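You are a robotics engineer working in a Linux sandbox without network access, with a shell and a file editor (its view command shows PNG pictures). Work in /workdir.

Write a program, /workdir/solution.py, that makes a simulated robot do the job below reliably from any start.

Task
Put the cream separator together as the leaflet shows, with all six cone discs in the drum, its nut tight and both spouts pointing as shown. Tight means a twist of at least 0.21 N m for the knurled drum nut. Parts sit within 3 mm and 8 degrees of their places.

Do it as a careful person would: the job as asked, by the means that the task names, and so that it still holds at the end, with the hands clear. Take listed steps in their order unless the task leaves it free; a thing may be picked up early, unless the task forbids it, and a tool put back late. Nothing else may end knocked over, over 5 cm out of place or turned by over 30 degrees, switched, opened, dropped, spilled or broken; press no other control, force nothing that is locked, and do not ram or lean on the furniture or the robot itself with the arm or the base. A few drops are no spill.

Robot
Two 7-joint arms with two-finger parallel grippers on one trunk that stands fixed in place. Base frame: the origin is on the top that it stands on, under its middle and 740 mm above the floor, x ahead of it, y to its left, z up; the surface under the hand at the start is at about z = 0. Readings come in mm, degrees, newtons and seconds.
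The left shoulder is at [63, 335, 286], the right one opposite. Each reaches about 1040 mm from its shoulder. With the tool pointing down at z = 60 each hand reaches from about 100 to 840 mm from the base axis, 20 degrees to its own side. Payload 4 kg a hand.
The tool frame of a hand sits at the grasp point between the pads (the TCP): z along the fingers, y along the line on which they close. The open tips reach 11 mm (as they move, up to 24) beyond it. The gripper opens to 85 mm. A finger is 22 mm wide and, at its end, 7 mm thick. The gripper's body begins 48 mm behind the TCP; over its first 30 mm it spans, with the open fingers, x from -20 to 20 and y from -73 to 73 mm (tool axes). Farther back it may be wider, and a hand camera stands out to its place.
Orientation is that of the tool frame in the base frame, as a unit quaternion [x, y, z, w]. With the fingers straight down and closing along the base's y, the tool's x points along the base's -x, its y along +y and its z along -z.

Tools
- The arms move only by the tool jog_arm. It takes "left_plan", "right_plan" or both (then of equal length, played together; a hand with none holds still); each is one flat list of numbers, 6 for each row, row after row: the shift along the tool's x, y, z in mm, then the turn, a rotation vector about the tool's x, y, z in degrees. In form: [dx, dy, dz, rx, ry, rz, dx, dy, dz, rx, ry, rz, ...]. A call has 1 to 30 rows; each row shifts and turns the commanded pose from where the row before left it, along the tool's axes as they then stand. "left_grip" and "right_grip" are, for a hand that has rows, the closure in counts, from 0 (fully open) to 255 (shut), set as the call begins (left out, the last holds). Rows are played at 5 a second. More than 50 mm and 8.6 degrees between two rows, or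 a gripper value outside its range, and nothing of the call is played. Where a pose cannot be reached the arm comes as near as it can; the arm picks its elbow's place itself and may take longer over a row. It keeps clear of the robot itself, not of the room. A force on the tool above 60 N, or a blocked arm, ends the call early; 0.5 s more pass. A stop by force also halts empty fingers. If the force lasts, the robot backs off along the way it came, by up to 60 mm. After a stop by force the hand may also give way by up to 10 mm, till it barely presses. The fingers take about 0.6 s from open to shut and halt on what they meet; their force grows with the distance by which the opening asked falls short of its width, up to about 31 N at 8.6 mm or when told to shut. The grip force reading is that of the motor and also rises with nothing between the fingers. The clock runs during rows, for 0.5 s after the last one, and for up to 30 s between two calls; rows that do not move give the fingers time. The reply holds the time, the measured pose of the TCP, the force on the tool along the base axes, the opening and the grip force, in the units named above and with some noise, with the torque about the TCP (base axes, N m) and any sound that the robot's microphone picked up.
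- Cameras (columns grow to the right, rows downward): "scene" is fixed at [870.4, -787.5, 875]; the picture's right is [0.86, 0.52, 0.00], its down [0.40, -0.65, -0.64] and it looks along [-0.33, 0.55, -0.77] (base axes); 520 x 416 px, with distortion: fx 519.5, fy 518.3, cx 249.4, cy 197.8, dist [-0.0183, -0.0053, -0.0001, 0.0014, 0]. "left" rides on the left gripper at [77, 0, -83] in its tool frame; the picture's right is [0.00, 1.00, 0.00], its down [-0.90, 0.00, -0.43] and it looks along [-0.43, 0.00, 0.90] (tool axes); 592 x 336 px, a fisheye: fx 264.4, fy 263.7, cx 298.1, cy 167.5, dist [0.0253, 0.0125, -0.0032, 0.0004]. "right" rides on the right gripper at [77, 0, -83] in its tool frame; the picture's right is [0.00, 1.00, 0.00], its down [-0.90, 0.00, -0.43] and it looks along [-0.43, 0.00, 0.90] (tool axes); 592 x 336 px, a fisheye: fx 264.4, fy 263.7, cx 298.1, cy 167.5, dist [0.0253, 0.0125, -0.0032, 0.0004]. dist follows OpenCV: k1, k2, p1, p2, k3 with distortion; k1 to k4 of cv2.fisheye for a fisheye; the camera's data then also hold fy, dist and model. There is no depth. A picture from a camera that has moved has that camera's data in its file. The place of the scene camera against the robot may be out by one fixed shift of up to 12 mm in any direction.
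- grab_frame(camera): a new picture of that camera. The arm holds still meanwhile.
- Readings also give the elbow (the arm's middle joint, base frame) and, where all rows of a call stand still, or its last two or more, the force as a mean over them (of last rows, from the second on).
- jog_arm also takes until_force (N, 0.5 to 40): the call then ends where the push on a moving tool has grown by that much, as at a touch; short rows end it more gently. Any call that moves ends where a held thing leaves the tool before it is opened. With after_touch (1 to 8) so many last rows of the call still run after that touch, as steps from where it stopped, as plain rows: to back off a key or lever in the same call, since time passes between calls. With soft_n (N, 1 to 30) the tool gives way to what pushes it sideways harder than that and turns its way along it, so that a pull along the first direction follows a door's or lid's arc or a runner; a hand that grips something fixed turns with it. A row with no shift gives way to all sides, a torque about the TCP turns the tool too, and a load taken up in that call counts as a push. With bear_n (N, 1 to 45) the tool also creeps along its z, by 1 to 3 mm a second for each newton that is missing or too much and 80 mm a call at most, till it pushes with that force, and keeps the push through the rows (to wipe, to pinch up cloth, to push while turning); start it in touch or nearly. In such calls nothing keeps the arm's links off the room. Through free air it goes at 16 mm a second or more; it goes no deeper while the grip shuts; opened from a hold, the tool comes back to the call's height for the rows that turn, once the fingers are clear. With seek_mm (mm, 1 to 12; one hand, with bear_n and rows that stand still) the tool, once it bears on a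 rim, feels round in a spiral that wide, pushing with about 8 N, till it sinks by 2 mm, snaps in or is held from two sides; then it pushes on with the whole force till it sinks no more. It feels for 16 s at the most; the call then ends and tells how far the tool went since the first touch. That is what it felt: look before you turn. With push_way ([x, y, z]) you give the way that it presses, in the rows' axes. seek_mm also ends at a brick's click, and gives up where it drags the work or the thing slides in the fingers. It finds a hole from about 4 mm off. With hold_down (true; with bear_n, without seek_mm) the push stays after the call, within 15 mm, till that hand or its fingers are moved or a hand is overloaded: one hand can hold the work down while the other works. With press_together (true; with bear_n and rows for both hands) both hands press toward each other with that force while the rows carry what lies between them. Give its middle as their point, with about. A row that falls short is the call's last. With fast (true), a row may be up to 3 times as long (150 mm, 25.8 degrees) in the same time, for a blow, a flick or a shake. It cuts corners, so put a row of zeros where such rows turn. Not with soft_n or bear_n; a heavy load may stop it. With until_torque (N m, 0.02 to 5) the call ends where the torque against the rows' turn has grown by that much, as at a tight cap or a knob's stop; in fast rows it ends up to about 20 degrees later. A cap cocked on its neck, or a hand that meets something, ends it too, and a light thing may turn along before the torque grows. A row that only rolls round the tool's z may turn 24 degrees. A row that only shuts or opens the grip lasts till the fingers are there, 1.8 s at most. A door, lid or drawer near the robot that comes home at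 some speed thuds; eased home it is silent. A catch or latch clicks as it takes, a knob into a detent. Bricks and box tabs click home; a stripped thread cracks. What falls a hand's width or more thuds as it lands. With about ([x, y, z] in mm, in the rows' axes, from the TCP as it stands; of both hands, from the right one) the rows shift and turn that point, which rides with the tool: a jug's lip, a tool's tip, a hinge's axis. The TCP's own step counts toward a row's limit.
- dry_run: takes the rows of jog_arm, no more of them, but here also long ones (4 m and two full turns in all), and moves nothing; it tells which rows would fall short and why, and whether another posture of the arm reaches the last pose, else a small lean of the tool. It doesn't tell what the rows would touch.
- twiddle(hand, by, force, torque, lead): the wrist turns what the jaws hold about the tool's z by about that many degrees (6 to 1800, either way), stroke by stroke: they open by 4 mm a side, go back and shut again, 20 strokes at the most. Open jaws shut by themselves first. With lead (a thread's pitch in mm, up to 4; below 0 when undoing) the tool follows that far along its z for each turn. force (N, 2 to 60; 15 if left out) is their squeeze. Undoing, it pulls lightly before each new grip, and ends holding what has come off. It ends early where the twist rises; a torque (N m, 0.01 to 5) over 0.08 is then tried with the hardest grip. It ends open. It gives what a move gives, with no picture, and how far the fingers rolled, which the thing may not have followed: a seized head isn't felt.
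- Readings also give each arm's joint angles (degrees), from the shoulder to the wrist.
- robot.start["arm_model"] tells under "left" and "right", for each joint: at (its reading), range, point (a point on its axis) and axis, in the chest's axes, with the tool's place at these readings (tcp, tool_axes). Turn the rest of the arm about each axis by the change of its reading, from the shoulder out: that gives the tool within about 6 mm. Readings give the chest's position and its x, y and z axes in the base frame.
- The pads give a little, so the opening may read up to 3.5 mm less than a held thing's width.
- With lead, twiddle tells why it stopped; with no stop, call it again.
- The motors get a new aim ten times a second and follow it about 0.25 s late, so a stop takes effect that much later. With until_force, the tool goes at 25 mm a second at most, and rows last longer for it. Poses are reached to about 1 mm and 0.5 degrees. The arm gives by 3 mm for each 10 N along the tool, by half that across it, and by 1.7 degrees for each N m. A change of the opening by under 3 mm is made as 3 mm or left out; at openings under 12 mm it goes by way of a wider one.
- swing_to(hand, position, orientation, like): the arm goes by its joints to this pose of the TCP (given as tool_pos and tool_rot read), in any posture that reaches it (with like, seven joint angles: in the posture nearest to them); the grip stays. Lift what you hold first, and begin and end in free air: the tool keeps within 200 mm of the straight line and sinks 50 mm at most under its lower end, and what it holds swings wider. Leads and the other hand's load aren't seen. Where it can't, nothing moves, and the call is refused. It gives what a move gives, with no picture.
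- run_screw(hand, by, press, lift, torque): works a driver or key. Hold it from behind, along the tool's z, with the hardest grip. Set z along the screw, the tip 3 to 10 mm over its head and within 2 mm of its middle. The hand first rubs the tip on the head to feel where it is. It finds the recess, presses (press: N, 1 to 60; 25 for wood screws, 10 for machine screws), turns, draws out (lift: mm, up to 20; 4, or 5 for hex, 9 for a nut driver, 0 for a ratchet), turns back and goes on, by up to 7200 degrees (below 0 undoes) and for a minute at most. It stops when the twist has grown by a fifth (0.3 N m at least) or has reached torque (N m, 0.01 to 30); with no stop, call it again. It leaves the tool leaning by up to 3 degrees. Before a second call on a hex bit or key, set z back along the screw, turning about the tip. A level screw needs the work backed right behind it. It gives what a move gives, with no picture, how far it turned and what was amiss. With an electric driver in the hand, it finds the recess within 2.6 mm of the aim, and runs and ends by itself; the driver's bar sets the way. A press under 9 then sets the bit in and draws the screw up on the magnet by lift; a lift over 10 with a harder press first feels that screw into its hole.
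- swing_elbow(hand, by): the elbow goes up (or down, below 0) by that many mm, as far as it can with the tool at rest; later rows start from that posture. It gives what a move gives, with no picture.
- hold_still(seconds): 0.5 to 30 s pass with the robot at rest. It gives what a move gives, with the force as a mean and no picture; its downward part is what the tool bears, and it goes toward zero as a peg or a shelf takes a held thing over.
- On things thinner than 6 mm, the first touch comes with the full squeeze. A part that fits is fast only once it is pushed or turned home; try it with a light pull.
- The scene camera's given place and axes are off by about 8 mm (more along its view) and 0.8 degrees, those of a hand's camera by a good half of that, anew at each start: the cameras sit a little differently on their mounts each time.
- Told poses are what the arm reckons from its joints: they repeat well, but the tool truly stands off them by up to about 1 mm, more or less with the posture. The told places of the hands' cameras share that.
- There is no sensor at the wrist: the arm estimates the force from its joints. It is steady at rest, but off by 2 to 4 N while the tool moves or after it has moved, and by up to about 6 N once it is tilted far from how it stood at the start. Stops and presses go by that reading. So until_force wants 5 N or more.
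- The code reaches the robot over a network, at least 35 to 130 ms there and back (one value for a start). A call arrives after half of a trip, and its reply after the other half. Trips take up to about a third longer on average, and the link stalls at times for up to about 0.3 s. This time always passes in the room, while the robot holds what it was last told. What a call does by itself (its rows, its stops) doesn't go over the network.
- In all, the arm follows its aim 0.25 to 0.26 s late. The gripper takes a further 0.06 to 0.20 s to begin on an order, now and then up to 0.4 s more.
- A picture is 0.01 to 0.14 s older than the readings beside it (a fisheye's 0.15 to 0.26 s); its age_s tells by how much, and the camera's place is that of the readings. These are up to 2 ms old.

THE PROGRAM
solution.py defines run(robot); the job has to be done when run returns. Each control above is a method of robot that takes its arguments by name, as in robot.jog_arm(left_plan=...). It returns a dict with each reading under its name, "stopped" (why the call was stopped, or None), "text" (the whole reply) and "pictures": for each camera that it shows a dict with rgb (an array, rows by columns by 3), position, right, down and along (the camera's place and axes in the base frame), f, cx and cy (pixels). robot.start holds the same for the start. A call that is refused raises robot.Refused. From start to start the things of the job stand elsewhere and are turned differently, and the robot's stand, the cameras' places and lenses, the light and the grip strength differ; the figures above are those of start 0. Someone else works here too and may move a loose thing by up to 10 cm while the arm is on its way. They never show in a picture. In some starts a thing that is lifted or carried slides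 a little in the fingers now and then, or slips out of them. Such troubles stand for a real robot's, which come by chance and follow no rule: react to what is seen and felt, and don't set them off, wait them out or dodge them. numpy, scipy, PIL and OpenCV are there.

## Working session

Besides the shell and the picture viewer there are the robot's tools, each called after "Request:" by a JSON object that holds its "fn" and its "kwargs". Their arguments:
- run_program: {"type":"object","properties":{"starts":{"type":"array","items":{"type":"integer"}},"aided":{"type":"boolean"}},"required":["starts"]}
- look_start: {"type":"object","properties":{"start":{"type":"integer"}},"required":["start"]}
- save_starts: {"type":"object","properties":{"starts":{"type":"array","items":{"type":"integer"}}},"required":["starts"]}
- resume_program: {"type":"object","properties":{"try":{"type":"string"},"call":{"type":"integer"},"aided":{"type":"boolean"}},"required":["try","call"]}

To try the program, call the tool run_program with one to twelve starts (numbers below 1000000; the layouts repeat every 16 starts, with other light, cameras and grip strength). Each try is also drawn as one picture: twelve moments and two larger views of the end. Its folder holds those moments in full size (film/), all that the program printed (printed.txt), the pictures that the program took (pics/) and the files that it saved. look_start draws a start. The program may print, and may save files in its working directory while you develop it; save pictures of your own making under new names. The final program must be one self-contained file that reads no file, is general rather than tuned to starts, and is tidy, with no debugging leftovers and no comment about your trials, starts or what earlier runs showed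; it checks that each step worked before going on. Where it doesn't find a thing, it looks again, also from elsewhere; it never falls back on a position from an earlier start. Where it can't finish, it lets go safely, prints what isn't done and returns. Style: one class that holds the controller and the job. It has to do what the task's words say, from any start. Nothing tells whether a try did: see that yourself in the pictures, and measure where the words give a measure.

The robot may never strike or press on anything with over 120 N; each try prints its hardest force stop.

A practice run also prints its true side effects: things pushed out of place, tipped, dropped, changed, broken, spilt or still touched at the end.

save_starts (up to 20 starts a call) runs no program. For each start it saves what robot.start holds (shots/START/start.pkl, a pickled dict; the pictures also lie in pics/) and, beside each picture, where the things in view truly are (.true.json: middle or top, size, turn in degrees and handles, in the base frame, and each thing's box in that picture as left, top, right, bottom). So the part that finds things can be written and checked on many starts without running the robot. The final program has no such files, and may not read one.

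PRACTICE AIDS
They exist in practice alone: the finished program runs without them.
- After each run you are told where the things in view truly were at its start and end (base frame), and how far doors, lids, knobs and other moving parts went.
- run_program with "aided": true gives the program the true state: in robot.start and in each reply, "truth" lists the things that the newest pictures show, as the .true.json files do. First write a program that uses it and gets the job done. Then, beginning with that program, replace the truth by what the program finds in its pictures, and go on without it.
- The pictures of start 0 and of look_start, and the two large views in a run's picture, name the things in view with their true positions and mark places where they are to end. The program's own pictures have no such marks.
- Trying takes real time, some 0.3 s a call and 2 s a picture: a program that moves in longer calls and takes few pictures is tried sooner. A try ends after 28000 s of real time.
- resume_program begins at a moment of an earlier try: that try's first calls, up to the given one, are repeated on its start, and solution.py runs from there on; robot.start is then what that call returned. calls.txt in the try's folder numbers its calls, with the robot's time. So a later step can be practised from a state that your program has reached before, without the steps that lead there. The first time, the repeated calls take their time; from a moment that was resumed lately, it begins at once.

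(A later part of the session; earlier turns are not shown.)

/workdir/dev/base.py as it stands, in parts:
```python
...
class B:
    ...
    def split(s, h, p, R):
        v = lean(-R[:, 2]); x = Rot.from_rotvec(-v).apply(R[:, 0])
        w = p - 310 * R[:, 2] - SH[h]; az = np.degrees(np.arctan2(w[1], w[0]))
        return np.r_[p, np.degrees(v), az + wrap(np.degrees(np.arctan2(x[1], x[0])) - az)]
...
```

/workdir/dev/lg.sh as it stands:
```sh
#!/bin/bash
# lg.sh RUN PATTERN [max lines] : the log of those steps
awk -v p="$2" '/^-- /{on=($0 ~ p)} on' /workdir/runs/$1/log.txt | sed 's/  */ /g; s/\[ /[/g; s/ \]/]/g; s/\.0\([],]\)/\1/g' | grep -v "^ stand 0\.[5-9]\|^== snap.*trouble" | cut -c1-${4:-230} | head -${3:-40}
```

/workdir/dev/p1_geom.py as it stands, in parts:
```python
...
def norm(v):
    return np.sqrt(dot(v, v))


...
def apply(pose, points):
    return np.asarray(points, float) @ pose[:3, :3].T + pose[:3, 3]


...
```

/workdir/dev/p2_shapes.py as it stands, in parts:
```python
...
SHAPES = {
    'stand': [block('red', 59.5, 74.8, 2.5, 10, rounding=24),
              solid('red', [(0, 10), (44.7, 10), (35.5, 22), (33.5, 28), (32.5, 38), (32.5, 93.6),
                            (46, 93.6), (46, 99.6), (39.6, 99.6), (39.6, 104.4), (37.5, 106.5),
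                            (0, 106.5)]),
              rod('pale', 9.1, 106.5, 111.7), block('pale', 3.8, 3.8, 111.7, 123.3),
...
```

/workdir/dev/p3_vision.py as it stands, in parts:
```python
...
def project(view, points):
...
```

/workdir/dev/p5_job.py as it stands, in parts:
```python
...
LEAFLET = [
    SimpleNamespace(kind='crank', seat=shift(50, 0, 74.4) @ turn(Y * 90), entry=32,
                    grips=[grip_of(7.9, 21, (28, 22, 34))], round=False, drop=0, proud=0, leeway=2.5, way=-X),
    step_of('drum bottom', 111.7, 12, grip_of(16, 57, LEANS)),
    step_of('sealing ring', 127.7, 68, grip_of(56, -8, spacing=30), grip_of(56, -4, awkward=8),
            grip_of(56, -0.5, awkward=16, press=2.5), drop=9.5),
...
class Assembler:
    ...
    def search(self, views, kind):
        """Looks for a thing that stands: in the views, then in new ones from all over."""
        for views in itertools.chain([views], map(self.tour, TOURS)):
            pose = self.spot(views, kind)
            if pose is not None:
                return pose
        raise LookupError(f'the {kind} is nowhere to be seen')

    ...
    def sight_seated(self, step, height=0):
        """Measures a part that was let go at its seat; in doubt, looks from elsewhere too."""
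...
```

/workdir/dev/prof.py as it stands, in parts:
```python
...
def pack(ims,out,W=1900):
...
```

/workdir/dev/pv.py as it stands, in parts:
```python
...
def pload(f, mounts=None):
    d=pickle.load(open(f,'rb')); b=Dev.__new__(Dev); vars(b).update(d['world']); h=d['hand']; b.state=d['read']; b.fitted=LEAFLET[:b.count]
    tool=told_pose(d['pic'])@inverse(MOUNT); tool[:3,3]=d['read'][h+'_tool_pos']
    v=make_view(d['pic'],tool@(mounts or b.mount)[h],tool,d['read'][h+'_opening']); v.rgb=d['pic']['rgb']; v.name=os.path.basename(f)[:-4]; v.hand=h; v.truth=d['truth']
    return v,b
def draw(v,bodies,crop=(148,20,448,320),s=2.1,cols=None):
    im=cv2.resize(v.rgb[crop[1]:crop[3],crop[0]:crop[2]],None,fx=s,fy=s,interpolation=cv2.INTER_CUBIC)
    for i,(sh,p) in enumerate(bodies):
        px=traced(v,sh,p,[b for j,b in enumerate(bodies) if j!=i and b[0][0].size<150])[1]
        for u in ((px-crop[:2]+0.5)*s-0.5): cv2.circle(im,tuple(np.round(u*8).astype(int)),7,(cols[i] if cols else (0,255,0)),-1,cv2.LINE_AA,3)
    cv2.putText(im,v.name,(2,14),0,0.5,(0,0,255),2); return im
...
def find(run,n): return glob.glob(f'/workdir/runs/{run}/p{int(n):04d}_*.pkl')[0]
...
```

```bash
cd /workdir/dev; mkdir -p old/c11b; cp p*.py x_debug.py old/c11b/; ./lg.sh 046_start102 "tap" 60 200; echo; ./lg.sh 046_start105 "tap" 60 200; echo; ./lg.sh 046_start107 "crank" 30 200
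```

```text
-- 16 tap
 plan right merit 50.2 wide 40 grip 21.6/77 lean 0 [425.5 -338.9 111.2] z[-0. -0.] yaw 1.5
 fit tap 0.71 [424.8 -338.2 9.9] z[0. 0.] yaw 1.5
 moved 1.0 loc p0399_r_tap []
 push short -0.1 off [0.5 0.4 -0.1] F [-0.5, 0.2, 0.9] n 401
 shut 22.1
 picked r pos [424.9, -338.4, 143.5] open 22.1 33.9 q [21, 21, 29, 116, -14, 44, 18] elb -5 n 403
 held 0.56 d [0.5 -0.1 0.3] [-0.1 -0. 0.] open 22.1 p0405_r_tap [] [522. -181. 278.6]
 push short 1.5 off [0.5 0.1 1.5] F [-0.9, 0.1, 4.3] n 407
 check 0.54 [1.2 1.2 1.1] z[-3.8 1.2] yaw 0.0 misfit 3.1 p0412_r_tap []
 push short 0.1 off [0.3 -0. 0.1] F [0.7, -1.2, 2.4] n 415
 shut 22.1
 push short 2.0 off [-0.1 -0.8 2.] F [0, -1.7, 7.7] n 417
Trying again: the tap was not quite in its place.
 trouble r pos [522.8, -181.8, 391.4] open 33.6 0.0 q [31, 25, 26, 60, -10, 96, 9] elb -3 n 419
 []
-- 16 tap
 check 0.56 [0.1 -2. 1.2] z[-5.2 3.3] yaw 0.2 misfit 4.2 p0422_r_tap []
 push short -0.8 off [-0.4 0.2 -0.8] F [0.5, 0.1, 1.8] n 425
 shut 22.1
 push short -0.2 off [0.1 -0.7 -0.2] F [0.1, -1, 1.8] n 427
Trying again: the tap was not quite in its place.
 trouble r pos [522.3, -181, 392.5] open 33.6 0.1 q [31, 25, 24, 60, -10, 97, 8] elb -3 n 429
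 []
-- 16 tap
 check 0.57 [1.5 -0.7 -0.2] z[-2.8 7.3] yaw 0.2 misfit 5.3 p0432_r_tap []
 push short -0.1 off [0.6 0.3 -0.1] F [0.6, -1, 1.8] n 435
 shut 22.1
 push short 0.1 off [-0.4 0.2 0.1] F [-2.3, -0.1, 3.9] n 437
Trying again: the tap was not quite in its place.
 trouble r pos [524.6, -181.2, 392.1] open 33.3 0.0 q [31, 25, 25, 60, -10, 96, 8] elb -4 n 439
 []
-- 16 tap
 check 0.53 [-0.5 -0.3 0.6] z[0.3 8.] yaw 0.0 misfit 6.2 p0442_r_tap []
 push short 0.4 off [-0.1 -0.9 0.4] F [1.8, -0.8, 1.6] n 445
 shut 22.1
 push short 1.0 off [-0.4 0.6 1.] F [-1.8, -0.4, 1.5] n 447
Trying again: the tap was not quite in its place.
 trouble r pos [520.7, -180.8, 392.5] open 33.6 0.0 q [31, 24, 24, 60, -10, 97, 8] elb -2 n 449
 []
-- 16 tap
 check 0.58 [-0.3 -0.1 -0.3] z[-0.1 0.3] yaw 0.0 misfit 0.5 p0450_r_tap []
== snap 450 t=858.4 cpu=116 tap
The separator is put together.

-- 16 tap
 plan right merit 50.2 wide 40 grip 21.6/77 lean 0 [428.2 -328.9 110.9] z[-0. 0.] yaw -3.8
 fit tap 0.75 [428.6 -328.4 9.5] z[0. -0.] yaw -3.8
 moved 0.6 loc p0363_r_tap []
 push short -1.0 off [-0.1 -0.4 -1.] F [-2.2, -0.6, 2.2] n 365
 shut 22.0
 picked r pos [428.9, -328.6, 143.2] open 22.0 30.5 q [-2, 21, -2, 114, 1, 44, -5] elb -1 n 369
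 held 0.55 d [-0.4 -0.1 0.1] [-0. -0. 0.] open 22.0 p0371_r_tap [] [516.1 -184.6 277.7]
 push short 1.3 off [0.3 -0.1 1.3] F [-3.4, -1.2, 0.5] n 373
 check 0.56 [-0.7 -1.1 0.7] z[2.7 8.1] yaw -0.2 misfit 5.7 p0378_r_tap []
 push short 0.5 off [1.1 -0.8 0.5] F [-1.8, -0.2, 0.7] n 381
 shut 22.4
 push short 0.9 off [-0.9 0.4 0.9] F [-4.4, -1.8, 0.4] n 383
Trying again: the tap was not quite in its place.
 trouble r pos [517.9, -185.5, 392] open 33.6 0.0 q [12, 24, -9, 60, 3, 96, -1] elb -1 n 385
 []
-- 16 tap
 stand 0.47 d [2.2 0.9 -0.1] yaw 95.4 []
 check 0.54 [-0.8 -1.9 0.5] z[0.3 8.1] yaw 0.0 misfit 5.1 p0388_r_tap []
 push short -0.4 off [-0.1 -0. -0.4] F [-2.6, -2.8, -0.5] n 391
 shut 22.0
 push short 1.2 off [-0.7 0.4 1.2] F [-5.2, -2.6, 2.1] n 393
Trying again: the tap was not quite in its place.
 trouble r pos [521.6, -184.2, 391.2] open 33.6 0.1 q [12, 24, -8, 59, 3, 96, -2] elb -2 n 395
 []
-- 16 tap
 check 0.54 [-0.9 -1.1 0.9] z[2.4 8.] yaw -0.1 misfit 5.5 p0398_r_tap []
 push short -0.6 off [0.2 0.4 -0.6] F [-2.3, -0.6, -0.2] n 401
 shut 22.4
 push short 0.2 off [-0.7 0.5 0.2] F [-5.6, -1.2, 1.2] n 403
Trying again: the tap was not quite in its place.
 trouble r pos [518, -186.3, 391.4] open 33.6 0.0 q [12, 24, -8, 60, 3, 96, -1] elb -2 n 405
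 []
-- 16 tap
 check 0.49 [0.8 1.8 0.6] z[0.8 6.] yaw -0.1 misfit 6.8 p0408_r_tap []
 push short -0.6 off [0.1 0.3 -0.6] F [-2.9, -0.9, 1.6] n 411
 shut 22.4
 push short 1.1 off [-0.2 0.3 1.1] F [-4.5, -0.6, 1.8] n 413
Trying again: the tap was not quite in its place.
 trouble r pos [521.3, -185.6, 391.5] open 33.6 0.0 q [11, 24, -10, 59, 4, 96, -2] elb -2 n 415
 []
-- 16 tap
 check 0.50 [-0.3 -0.1 -0.3] z[-2.4 -0.4] yaw -0.0 misfit 2.3 p0416_r_tap []
== snap 416 t=771.5 cpu=86 tap
The separator is put together.

-- 0 crank
 NO PLAN
Trying again: no hand can take the crank as it lies.
 trouble l pos [501.5, -69.1, 195.1] open 85.1 0.1 q [58, 46, 36, 62, -26, 77, -103] elb -16 n 30
 []
-- 0 crank
 HUNT [473. 105. 11.]
 anyhow e18 0.81 [450. 131. 22.] tilt 91
 anyhow e10 0.79 [450. 131. 21.] tilt 89
 examined 0.79 p0043_l_crank
 found [480.9 104.7 20.6] z[-2.4 57.2] yaw -177.6 tilt 90 []
 plan left merit 52.7 wide 26 grip 7.9/21 lean 90 [458.4 124.6 42.5] z[-26.9 -1.1] yaw 2.4
 moved 0.7 loc p0045_l_crank []
 push short -0.2 off [0.5 0.6 -0.2] F [1.7, 0.1, 1.1] n 47
 shut 8.0
 picked l pos [458.5, 124.7, 75] open 8.0 39.7 q [27, 52, 14, 76, -20, 80, -9] elb -4 n 50
 held 0.59 d [0.4 -0.5 -0.4] [0.2 0. 0.4] open 8.0 p0053_l_crank [] [518.8 11.2 75.2]
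 ![55] stopped in row 9 (left hand): touch
 push short 1.9 off [0.6 1.9 0.1] F [-0.7, 2, -1.9] n 55
 check 0.68 [-0. -0.4 0.6] z[2. -0.2] yaw 0.4 misfit 1.3 p0058_l_crank []
== snap 58 t=159.6 cpu=62 crank
```

View /workdir/runs/046_start102/film.png

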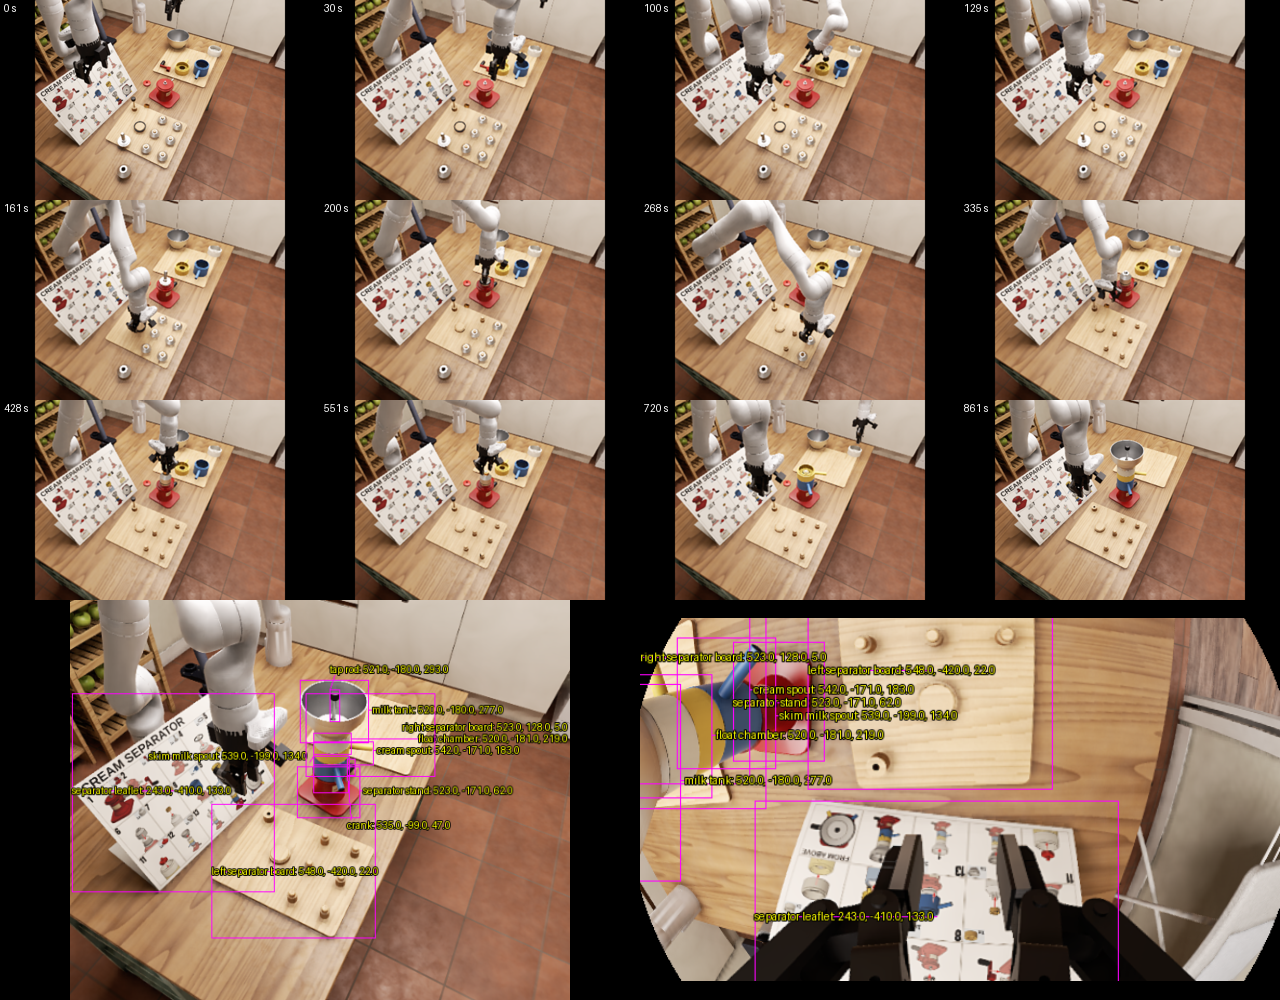

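```bash
cd /workdir/dev; export OMP_NUM_THREADS=1 OPENBLAS_NUM_THREADS=1; ls ../runs/046_start105/p03[7-9]* ../runs/046_start102/p04[012]* | xargs -n1 basename | tr '\n' ' '; grep -h "check.*_tap" ../runs/046*/log.txt ../runs/037*/log.txt | cut -c1-110 | tail -32
cat > t32.py <<'EOF'
"""t32.py RUN:N,N ... : re-run sight_seated on saved frames"""
exec(open('/workdir/dev/pv.py').read().split("if __name__")[0])
ims=[]
for a in sys.argv[1:]:
    run,ns=a.split(':'); L=[pload(find(run,n)) for n in ns.split(',')]; b=L[0][1]; vs=[v for v,_ in L]
    step=LEAFLET[b.count]; b.robot=SimpleNamespace(last={'truth':vs[0].truth}); b.pname=vs[0].name
    it=iter(vs+vs[-1:]*2); used=[]
    def nxt(*a): used.append(next(it)); return used[-1]
    b.look=nxt; b.view_from=nxt
    try: pose=b.sight_seated(step)
    except RuntimeError as e: print(e); pose=b.stand@step.seat
    for v in vs:
        c=project(v,apply(b.stand@step.seat,Z*40)).astype(int); crop=(max(c[0]-70,0),max(c[1]-70,0),max(c[0]-70,0)+140,max(c[1]-70,0)+140)
        ims.append(np.hstack([draw(v,[],crop=crop,s=2.3),draw(v,[(SHAPES[step.kind],b.stand@step.seat)],crop=crop,cols=[(0,255,255)],s=2.3),draw(v,[(SHAPES[step.kind],pose)],crop=crop,cols=[(255,0,255)],s=2.3)]))
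pack(ims,'/workdir/v/a.png')
EOF
python3 t32.py 046_start105:376,378 046_start102:410,412 046_start102:440,442
```

```text
p0405_r_tap.pkl p0410_r_tap.pkl p0412_r_tap.pkl p0420_r_tap.pkl p0422_r_tap.pkl p0371_r_tap.pkl p0376_r_tap.pkl p0378_r_tap.pkl p0386_r_tap.pkl p0388_r_tap.pkl p0396_r_tap.pkl p0398_r_tap.pkl   check 0.54 [1.2 1.2 1.1] z[-3.8  1.2] yaw 0.0 misfit 3.1 p0412_r_tap []
  check 0.56 [ 0.1 -2.   1.2] z[-5.2  3.3] yaw 0.2 misfit 4.2 p0422_r_tap []
  check 0.57 [ 1.5 -0.7 -0.2] z[-2.8  7.3] yaw 0.2 misfit 5.3 p0432_r_tap []
  check 0.53 [-0.5 -0.3  0.6] z[0.3 8. ] yaw 0.0 misfit 6.2 p0442_r_tap []
  check 0.58 [-0.3 -0.1 -0.3] z[-0.1  0.3] yaw 0.0 misfit 0.5 p0450_r_tap []
  check 0.52 [ 0.1  0.1 -0. ] z[-0.1  1. ] yaw 0.0 misfit 0.9 p0346_r_tap []
  check 0.60 [-0.4 -0.2 -0.3] z[-0.4  0.3] yaw -0.0 misfit 0.8 p0376_r_tap []
  check 0.56 [-0.7 -1.1  0.7] z[2.7 8.1] yaw -0.2 misfit 5.7 p0378_r_tap []
  check 0.54 [-0.8 -1.9  0.5] z[0.3 8.1] yaw 0.0 misfit 5.1 p0388_r_tap []
  check 0.54 [-0.9 -1.1  0.9] z[2.4 8. ] yaw -0.1 misfit 5.5 p0398_r_tap []
  check 0.49 [0.8 1.8 0.6] z[0.8 6. ] yaw -0.1 misfit 6.8 p0408_r_tap []
  check 0.50 [-0.3 -0.1 -0.3] z[-2.4 -0.4] yaw -0.0 misfit 2.3 p0416_r_tap []
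  check 0.58 [ 0.2  0.1 -0.2] z[-0.1  0.2] yaw 0.0 misfit 0.3 p0351_r_tap []
  check 0.51 [ 0.4  0.3 -0.2] z[-0.3  0.3] yaw 0.0 misfit 0.6 p0363_r_tap []
  check 0.56 [-0.4  0.3 -0.3] z[-0.5 -0.2] yaw -0.0 misfit 0.8 p0350_l_tap []
  check 0.50 [-0.3 -0.1 -0.2] z[-0.4  0.5] yaw -0.0 misfit 0.7 p0388_r_tap []
  check 0.60 [ 0.6  0.2 -0.1] z[-0.   0.3] yaw 0.0 misfit 0.7 p0384_r_tap []
  check 0.55 [ 0.1  0.1 -0.1] z[-0.1  0.6] yaw 0.0 misfit 0.6 p0360_r_tap []
  check 0.57 [-0.2 -0.1 -0.4] z[0.2 0.2] yaw -0.0 misfit 0.4 p0374_r_tap []
  check 0.55 [-0.3 -0.1 -0.2] z[0.2 0.5] yaw -0.0 misfit 0.3 p0377_r_tap []
  check 0.52 [ 0.1  0.1 -0.1] z[0.2 0.6] yaw 0.0 misfit 0.6 p0417_r_tap []
  check 0.64 [-0.3 -0.1  0. ] z[-0.3  0.6] yaw 0.0 misfit 0.7 p0390_r_tap []
  check 0.60 [-0.  -0.  -0.1] z[0.1 0.1] yaw -0.0 misfit 0.2 p0386_r_tap []
  check 0.56 [-0.2  0.1  0.3] z[-0.1  0.4] yaw -0.0 misfit 0.6 p0363_r_tap []
  check 0.55 [-0.1 -0.1 -0.2] z[0.1 0.1] yaw 0.0 misfit 0.2 p0339_r_tap []
  check 0.52 [-0.5 -0.1  0.2] z[-1.6  0.3] yaw 0.0 misfit 1.8 p0371_r_tap []
  check 0.60 [-0.1  0.2  0.3] z[-1.1  1. ] yaw 0.0 misfit 1.4 p0393_r_tap []
  check 0.60 [-0.6 -0.1  0.3] z[-2.2 -0.4] yaw -0.0 misfit 2.5 p0405_r_tap []
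  check 0.62 [-0.4  0.3 -0.1] z[-0.1 -0.3] yaw -0.0 misfit 0.4 p0360_l_tap []
  stand 0.65 d [-0. -0. -0.] yaw 95.1 []
  stand 0.65 d [ 0.3 -0.3  0. ] yaw 95.4 []
  check 0.56 [-0.7 -1.1  0.7] z[2.7 8.1] yaw -0.2 misfit 5.7 p0376_r_tap []
  stand 0.62 d [ 0.2 -0.  -0.1] yaw 81.1 []
  stand 0.68 d [ 0.4 -0.1  0.1] yaw 81.0 []
  check 0.54 [1.2 1.2 1.1] z[-3.8  1.2] yaw 0.0 misfit 3.1 p0410_r_tap []
  stand 0.60 d [-4.6 -0.3 -0. ] yaw 80.1 []
  stand 0.64 d [ 0.3 -0.2  0.1] yaw 80.5 []
  check 0.53 [-0.5 -0.3  0.6] z[0.3 8. ] yaw 0.0 misfit 6.2 p0440_r_tap []
```

View /workdir/v/a.png

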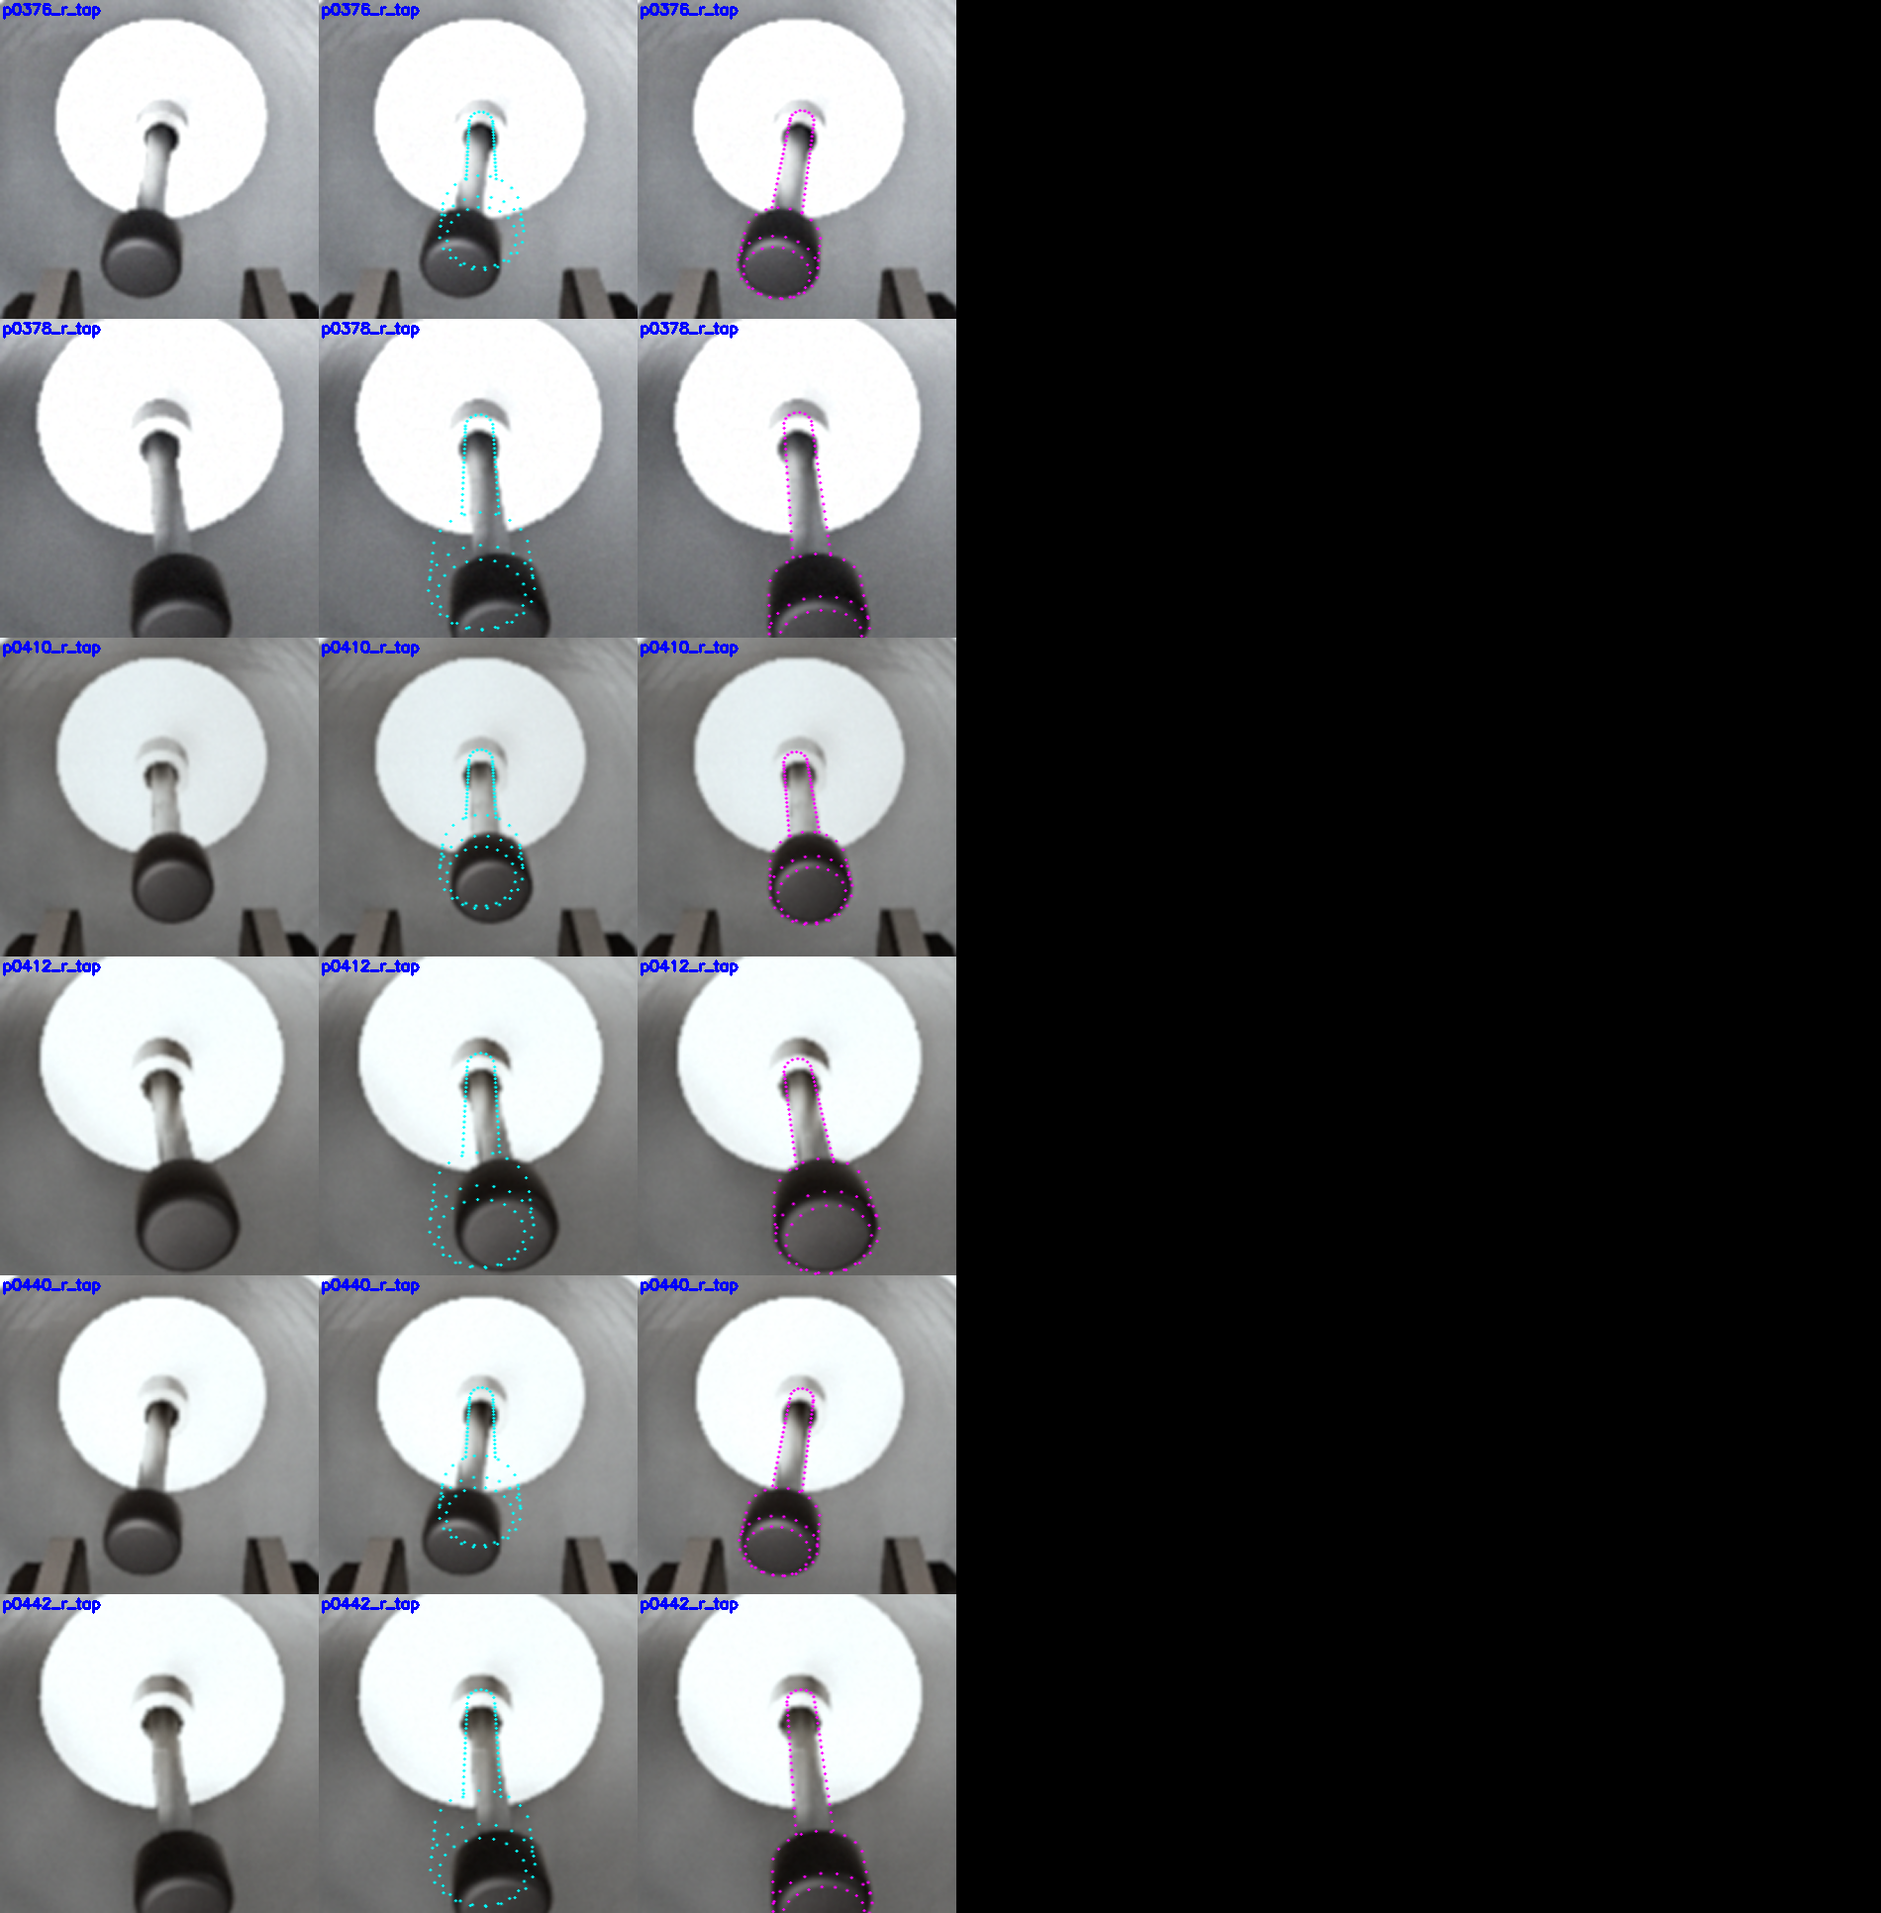

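```bash
cd /workdir/dev; ls -la p*.py t32.py | cut -c24-
```

```text
t  9181 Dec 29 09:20 p1_geom.py
t  4518 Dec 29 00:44 p2_shapes.py
t  8300 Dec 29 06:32 p3_vision.py
t 12647 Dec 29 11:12 p3b_search.py
t  4983 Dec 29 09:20 p3c_fallen.py
t  6669 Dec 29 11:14 p4_arm.py
t 58183 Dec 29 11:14 p5_job.py
t   468 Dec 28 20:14 pc.py
t  1502 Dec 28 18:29 prof.py
t   673 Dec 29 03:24 pt.py
t  2298 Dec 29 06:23 pv.py
t   978 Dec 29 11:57 t32.py
```

```bash
cd /workdir/dev; ./lg.sh 046_start102 "nut" 22 220; echo; ./lg.sh 046_start102 "skim" 40 260 | grep -v "^ stand"; echo; grep -n "fit crank" ../runs/046_start107/log.txt | head; grep -n "tray\|rack" ../runs/046_start107/log.txt | head -12; echo; ./lg.sh 046_start110 "drum bottom" 24 200
```

```text
-- 10 drum nut
 plan right merit 27.1 wide 46 grip 28.2/2 lean 33 [471.4 -285.8 36.5] z[-2.2 -0.5] yaw -85.0
 fit drum nut 0.72 [471.3 -293.2 7.7] z[-0.6 30.9] yaw 90.4
 moved 0.5 loc p0200_r_drum_nut []
 push short -0.2 off [0.2 0.5 -0.6] F [1.4, -0.1, 0.1] n 202
 ![206] stopped in row 2 (right hand): the held thing left the tool; the commanded pose is now the measured one
Trying again: the drum nut did not come up.
 trouble r pos [471.6, -286.9, 69.1] open 0.0 27.2 q [22, 36, 25, 109, -22, 41, -68] elb -9 n 206
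 []
-- 10 drum nut
 HUNT [471. -293. 40.]
 anyhow e18 0.76 [473. -289. 12.] tilt 33
 anyhow e10 0.82 [473. -289. 12.] tilt 31
 examined 0.82 p0221_r_drum_nut
 found [473.3 -292.2 7.] z[-0.5 29.7] yaw -1.0 tilt 31 []
 plan right merit 24.3 wide 46 grip 28.2/8 lean 30 [472.9 -282.6 34.6] z[1.2 -1.2] yaw -91.0
 moved 0.6 loc p0223_r_drum_nut []
 push short -0.6 off [0.1 0. -0.6] F [1.2, -1, 2.3] n 225
 held 0.68 d [-0.4 -0.2 0.2] [-0. -0.9 0.] open 26.9 p0228_r_drum_nut [] [474.3 -291.9 39.1]
 picked r pos [473.7, -282.5, 66.3] open 26.9 33.6 q [28, 36, 30, 112, -26, 37, -72] elb -13 n 228
 held 0.72 d [-0.2 0.1 0.2] [-0. -0.2 0.] open 26.9 p0230_r_drum_nut [] [520.5 -182.6 211.4]
 ![232] stopped in row 5 (right hand): touch

-- 11 skim milk spout
 plan left merit -57.1 wide 85 grip 79.4/62.5 lean 0 [630.2 93.1 85.1] z[-0. 0.] yaw -27.2
 fit skim milk spout 0.80 [629.8 93.3 9.9] z[0. -0.] yaw -87.4
 moved 0.8 loc p0290_l_skim_milk_spout []
 push short -0.3 off [-0.8 0.1 -0.3] F [-0.3, -1, 1.7] n 292
 shut 78.7
 picked l pos [629.8, 93.6, 117.2] open 78.7 33.2 q [32, 52, 21, 62, -18, 68, 16] elb -7 n 296
 SET DOWN
 plan right merit 51.0 wide 85 grip 79.4/62.5 lean 0 [300. -100. 75.4] z[0. 0.] yaw 125.0
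 place [300. -100. 0.] z[0. 0.] yaw -160.0 tilt 0 tool [300.5 -100.1 75.9] z[-0.1 -0.] yaw -100.2
 ![298] stopped in row 6 (left hand): touch
 push short 7.6 off [0. -0.1 7.6] F [0.9, -0.2, 1.2] n 298
Trying again: the skim milk spout needed another grip.
 trouble l pos [300.4, -99.8, 107.6] open 85.1 0.1 q [62, 37, 2, 93, -1, 49, 40] elb 2 n 300
 []
-- 11 skim milk spout
 plan right merit 51.0 wide 85 grip 79.4/62.5 lean 0 [300. -100. 75.4] z[0. 0.] yaw 125.0
 fit skim milk spout 0.81 [300.1 -100.8 0.1] z[-0. 0.] yaw -159.6
 moved 1.4 loc p0304_r_skim_milk_spout []
 push short -0.5 off [0.1 -0.2 -0.5] F [1.7, -0.2, 1.8] n 306
 shut 78.7
 picked r pos [300.6, -100.4, 107.2] open 78.7 0.0 q [23, 24, -26, 123, 18, 35, 63] elb -6 n 308
 ![309] stopped in row 1 (right hand): the held thing left the tool; the commanded pose is now the measured one
Trying again: the right arm was stopped on its way.
 trouble r pos [302.8, -101.5, 108.9] open 0.0 16.4 q [23, 24, -25, 123, 17, 36, 62] elb -6 n 309
 []
-- 11 skim milk spout
 HUNT [302. -101. 33.]
 anyhow e18 0.79 [321. -130. 40.] tilt 0
 anyhow e10 0.84 [320. -130. 39.] tilt 0
 examined 0.84 p0325_l_skim_milk_spout
 found [320.2 -130.2 0.4] z[0. 0.] yaw -155.0 tilt 0 []
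 plan right merit 50.4 wide 85 grip 79.4/62.5 lean 0 [320.2 -130.1 75.9] z[-0. -0.] yaw -65.0
 moved 0.9 loc p0328_r_skim_milk_spout []
 push short 0.3 off [-0.6 0.9 0.3] F [0.3, -0.8, 0.4] n 330
 shut 78.7
 picked r pos [319.8, -131, 108.4] open 78.7 33.3 q [63, 23, 34, 126, -21, 36, -79] elb -6 n 333
 held 0.57 d [-0.6 -0.3 -0.1] [0.1 -0.4 0.] open 78.7 p0335_r_skim_milk_spout [] [522.4 -181.4 208.9]
 push short 1.5 off [0.2 1. 1.5] F [-0.3, -0.3, 2.5] n 337

22:  fit crank 0.71 [472.5 105.4  10.8] z[-1.9 57.3] yaw -178.1
15:  fit full rack 0.80 [ 544.6 -320.4   -0.3] z[0. 0.] yaw 0.3
16:  fit tray 0.65 [549.  234.1  -0.3] z[0. 0.] yaw 2.2

-- 1 drum bottom
 plan right merit 52.9 wide 34 grip 16/57 lean 0 [625.9 -533.5 81.6] z[-0. -0.] yaw -15.0
 fit drum bottom 0.05 [634.5 -541.5 0.] z[0. 0.] yaw -45.0
 loc p0047_r_drum_bottom []
Trying again: the drum bottom is no longer where it was.
 trouble r pos [625.9, -533.7, 128.7] open 34.3 0.1 q [-11, 48, 16, 66, -13, 67, 13] elb -7 n 47
 []
-- 1 drum bottom
 HUNT [626. -534. 0.]
 anyhow e18 0.71 [680. -577. 33.] tilt 0
 anyhow e10 0.68 [680. -577. 33.] tilt 0
 examined 0.68 p0060_r_drum_bottom
 found [679.8 -576.8 0.6] z[-0.1 -0.2] yaw -0.0 tilt 0 []
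 plan right merit 52.9 wide 34 grip 16/57 lean 0 [679.7 -577.1 82.2] z[0.1 0.2] yaw -45.0
 moved 0.3 loc p0062_r_drum_bottom []
 push short -0.3 off [0.4 -0.1 -0.3] F [-0.3, -0.1, 2.3] n 64
 shut 15.7
 picked r pos [679.7, -577.5, 114.6] open 15.7 42.0 q [-11, 60, 31, 45, -27, 78, -11] elb -17 n 66
 held 0.61 d [0.6 -0. 0.1] [-0.1 0.2 0.] open 15.7 p0068_r_drum_bottom [] [520.1 -136.7 141.1]
 ![71] stopped in row 4 (right hand): touch
 push short 11.8 off [0.3 0.3 11.8] F [0.8, 0.6, 0.3] n 71
 push short 1.8 off [0.4 0.3 1.8] F [0, -1.7, 1.9] n 75
 check 0.66 [0.1 -0. 0.2] z[0.2 -0.3] yaw 0.0 misfit 0.4 p0078_r_drum_bottom []
== snap 78 t=199.3 cpu=69 drum bottom
```

```bash
cd /workdir/runs; grep -h "^   !\[" 046*/log.txt | sed 's/^   !\[[0-9]*\] //; s/[0-9.]\+/N/g' | cut -c1-200 | sort | uniq -c | sort -rn | head -20
python3 - <<'EOF'
import re,glob,numpy as np
from collections import defaultdict
H=defaultdict(list);C=defaultdict(list);M=defaultdict(list);P=defaultdict(list)
for f in sorted(glob.glob('046*/log.txt')):
    k=None
    for l in open(f):
        if l.startswith('-- '): k=l.strip().split(' ',2)[2]
        m=re.match(r'\s+held ([\d.]+)',l)
        if m: H[k].append(float(m[1]))
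        m=re.match(r'\s+check ([\d.]+).*misfit ([\d.]+)',l)
        if m: C[k].append(float(m[1])); M[k].append(float(m[2]))
for k in H: print(f'{k:16s} held n{len(H[k])}',np.percentile(H[k],[0,50]).round(2),'check n',len(C[k]),np.percentile(C[k],[0,50]).round(2),'misfit',np.percentile(M[k],[50,90,100]).round(1))
EOF
```

```text
     27 stopped in row N (right hand): touch
     24 fingers rolled: N | strokes: N | stopped: the twist at the wrist rose to the torque asked for
     17 stopped in row N (left hand): touch
      2 stopped in row N (right hand): the held thing left the tool; the commanded pose is now the measured one
      2 fingers rolled: N | strokes: N
crank            held n18 [0.47 0.6 ] check n 12 [0.6  0.69] misfit [1.3 1.5 1.6]
drum bottom      held n12 [0.56 0.58] check n 12 [0.57 0.66] misfit [0.5 0.8 0.9]
sealing ring     held n12 [0.55 0.58] check n 12 [0.53 0.61] misfit [0.8 1.4 1.4]
cone disc        held n73 [0.48 0.55] check n 72 [0.56 0.7 ] misfit [1.1 1.9 2.4]
drum hood        held n12 [0.55 0.6 ] check n 12 [0.69 0.73] misfit [0.5 0.8 0.9]
drum nut         held n14 [0.58 0.61] check n 24 [0.66 0.76] misfit [4.2 7.9 8.1]
skim milk spout  held n12 [0.54 0.58] check n 12 [0.86 0.9 ] misfit [1.  1.6 1.8]
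cream spout      held n14 [0.5  0.57] check n 12 [0.49 0.57] misfit [0.6 1.8 2.3]
float chamber    held n19 [0.5  0.52] check n 12 [0.52 0.6 ] misfit [0.7 1.5 1.8]
float            held n13 [0.55 0.58] check n 12 [0.62 0.64] misfit [0.4 1.1 1.4]
milk tank        held n24 [0.46 0.62] check n 12 [0.69 0.72] misfit [0.8 1.5 1.5]
tap              held n12 [0.45 0.52] check n 20 [0.49 0.55] misfit [0.8 5.8 6.8]
```

```bash
cd /workdir/runs; grep -c "" /dev/null; for f in 03[4-9]*/log.txt 04*/log.txt; do awk -v f=${f%/log.txt} '/^-- /{s=$0; d=0} /DROP/{d=1} /left the tool/{d=1} /no longer where|stand is not where/{ if(!d && !(s in seen)){seen[s]=1; print f, s, "|", $0}}' $f; done | cut -c1-130; echo; grep -H "stand 0\.[0-9]* d \[" 03[4-9]*/log.txt 04*/log.txt | python3 -c "
import sys,re,numpy as np
for l in sys.stdin:
    m=re.search(r'd \[(.*?)\]',l); d=np.array(m[1].split(),float)
    if np.linalg.norm(d)>6: print(l.strip()[:150])
" | head -20; grep -H "moved [1-9][0-9]\.\|moved [5-9]\." 037*/log.txt 046*/log.txt | cut -c1-140; ls 046_start102 | grep -v "^p0\|^snap"
```

```text
0
034_start16 -- 11 skim milk spout | Trying again: the skim milk spout is no longer where it was.
035_start34 -- 12 cream spout | Trying again: the cream spout is no longer where it was.
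035_start35 -- 13 float chamber | Trying again: the float chamber is no longer where it was.
035_start37 -- 11 skim milk spout | Trying again: the skim milk spout is no longer where it was.
035_start38 -- 12 cream spout | Trying again: the cream spout is no longer where it was.
035_start41 -- 12 cream spout | Trying again: the cream spout is no longer where it was.
037_start49 -- 1 drum bottom | Trying again: the drum bottom is no longer where it was.
037_start50 -- 13 float chamber | Trying again: the float chamber is no longer where it was.
037_start56 -- 12 cream spout | Trying again: the cream spout is no longer where it was.
037_start62 -- 11 skim milk spout | Trying again: the skim milk spout is no longer where it was.
039_start65 -- 5 cone disc | skip the cone disc is no longer where it was
039_start67 -- 12 cream spout | skip the cream spout is no longer where it was
046_start110 -- 1 drum bottom | Trying again: the drum bottom is no longer where it was.

037_start49/log.txt:  moved 8.5  loc p0052_r_drum_bottom ['T[522.0, -516.0, 42.0] y-125.0 t0 z[0.0, 83.0]']
037_start56/log.txt:  moved 27.8  loc p0361_r_milk_tank ['T[504.0, 321.0, 52.0] y-127.0 t14 z[-14.0, 117.0]']
037_start63/log.txt:  moved 14.5  loc p0088_r_sealing_ring ['T[515.0, -294.0, 23.0] y85.0 t22 z[10.0, 36.0]']
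046_start104/log.txt:  moved 6.6  loc p0311_l_float_chamber []
046_start108/log.txt:  moved 6.2  loc p0288_l_float_chamber []
046_start111/log.txt:  moved 5.1  loc p0310_r_float []
046_start112/log.txt:  moved 5.5  loc p0292_r_cream_spout []
calls.txt
film
film.png
log.txt
pics
printed.txt
solution.py
```

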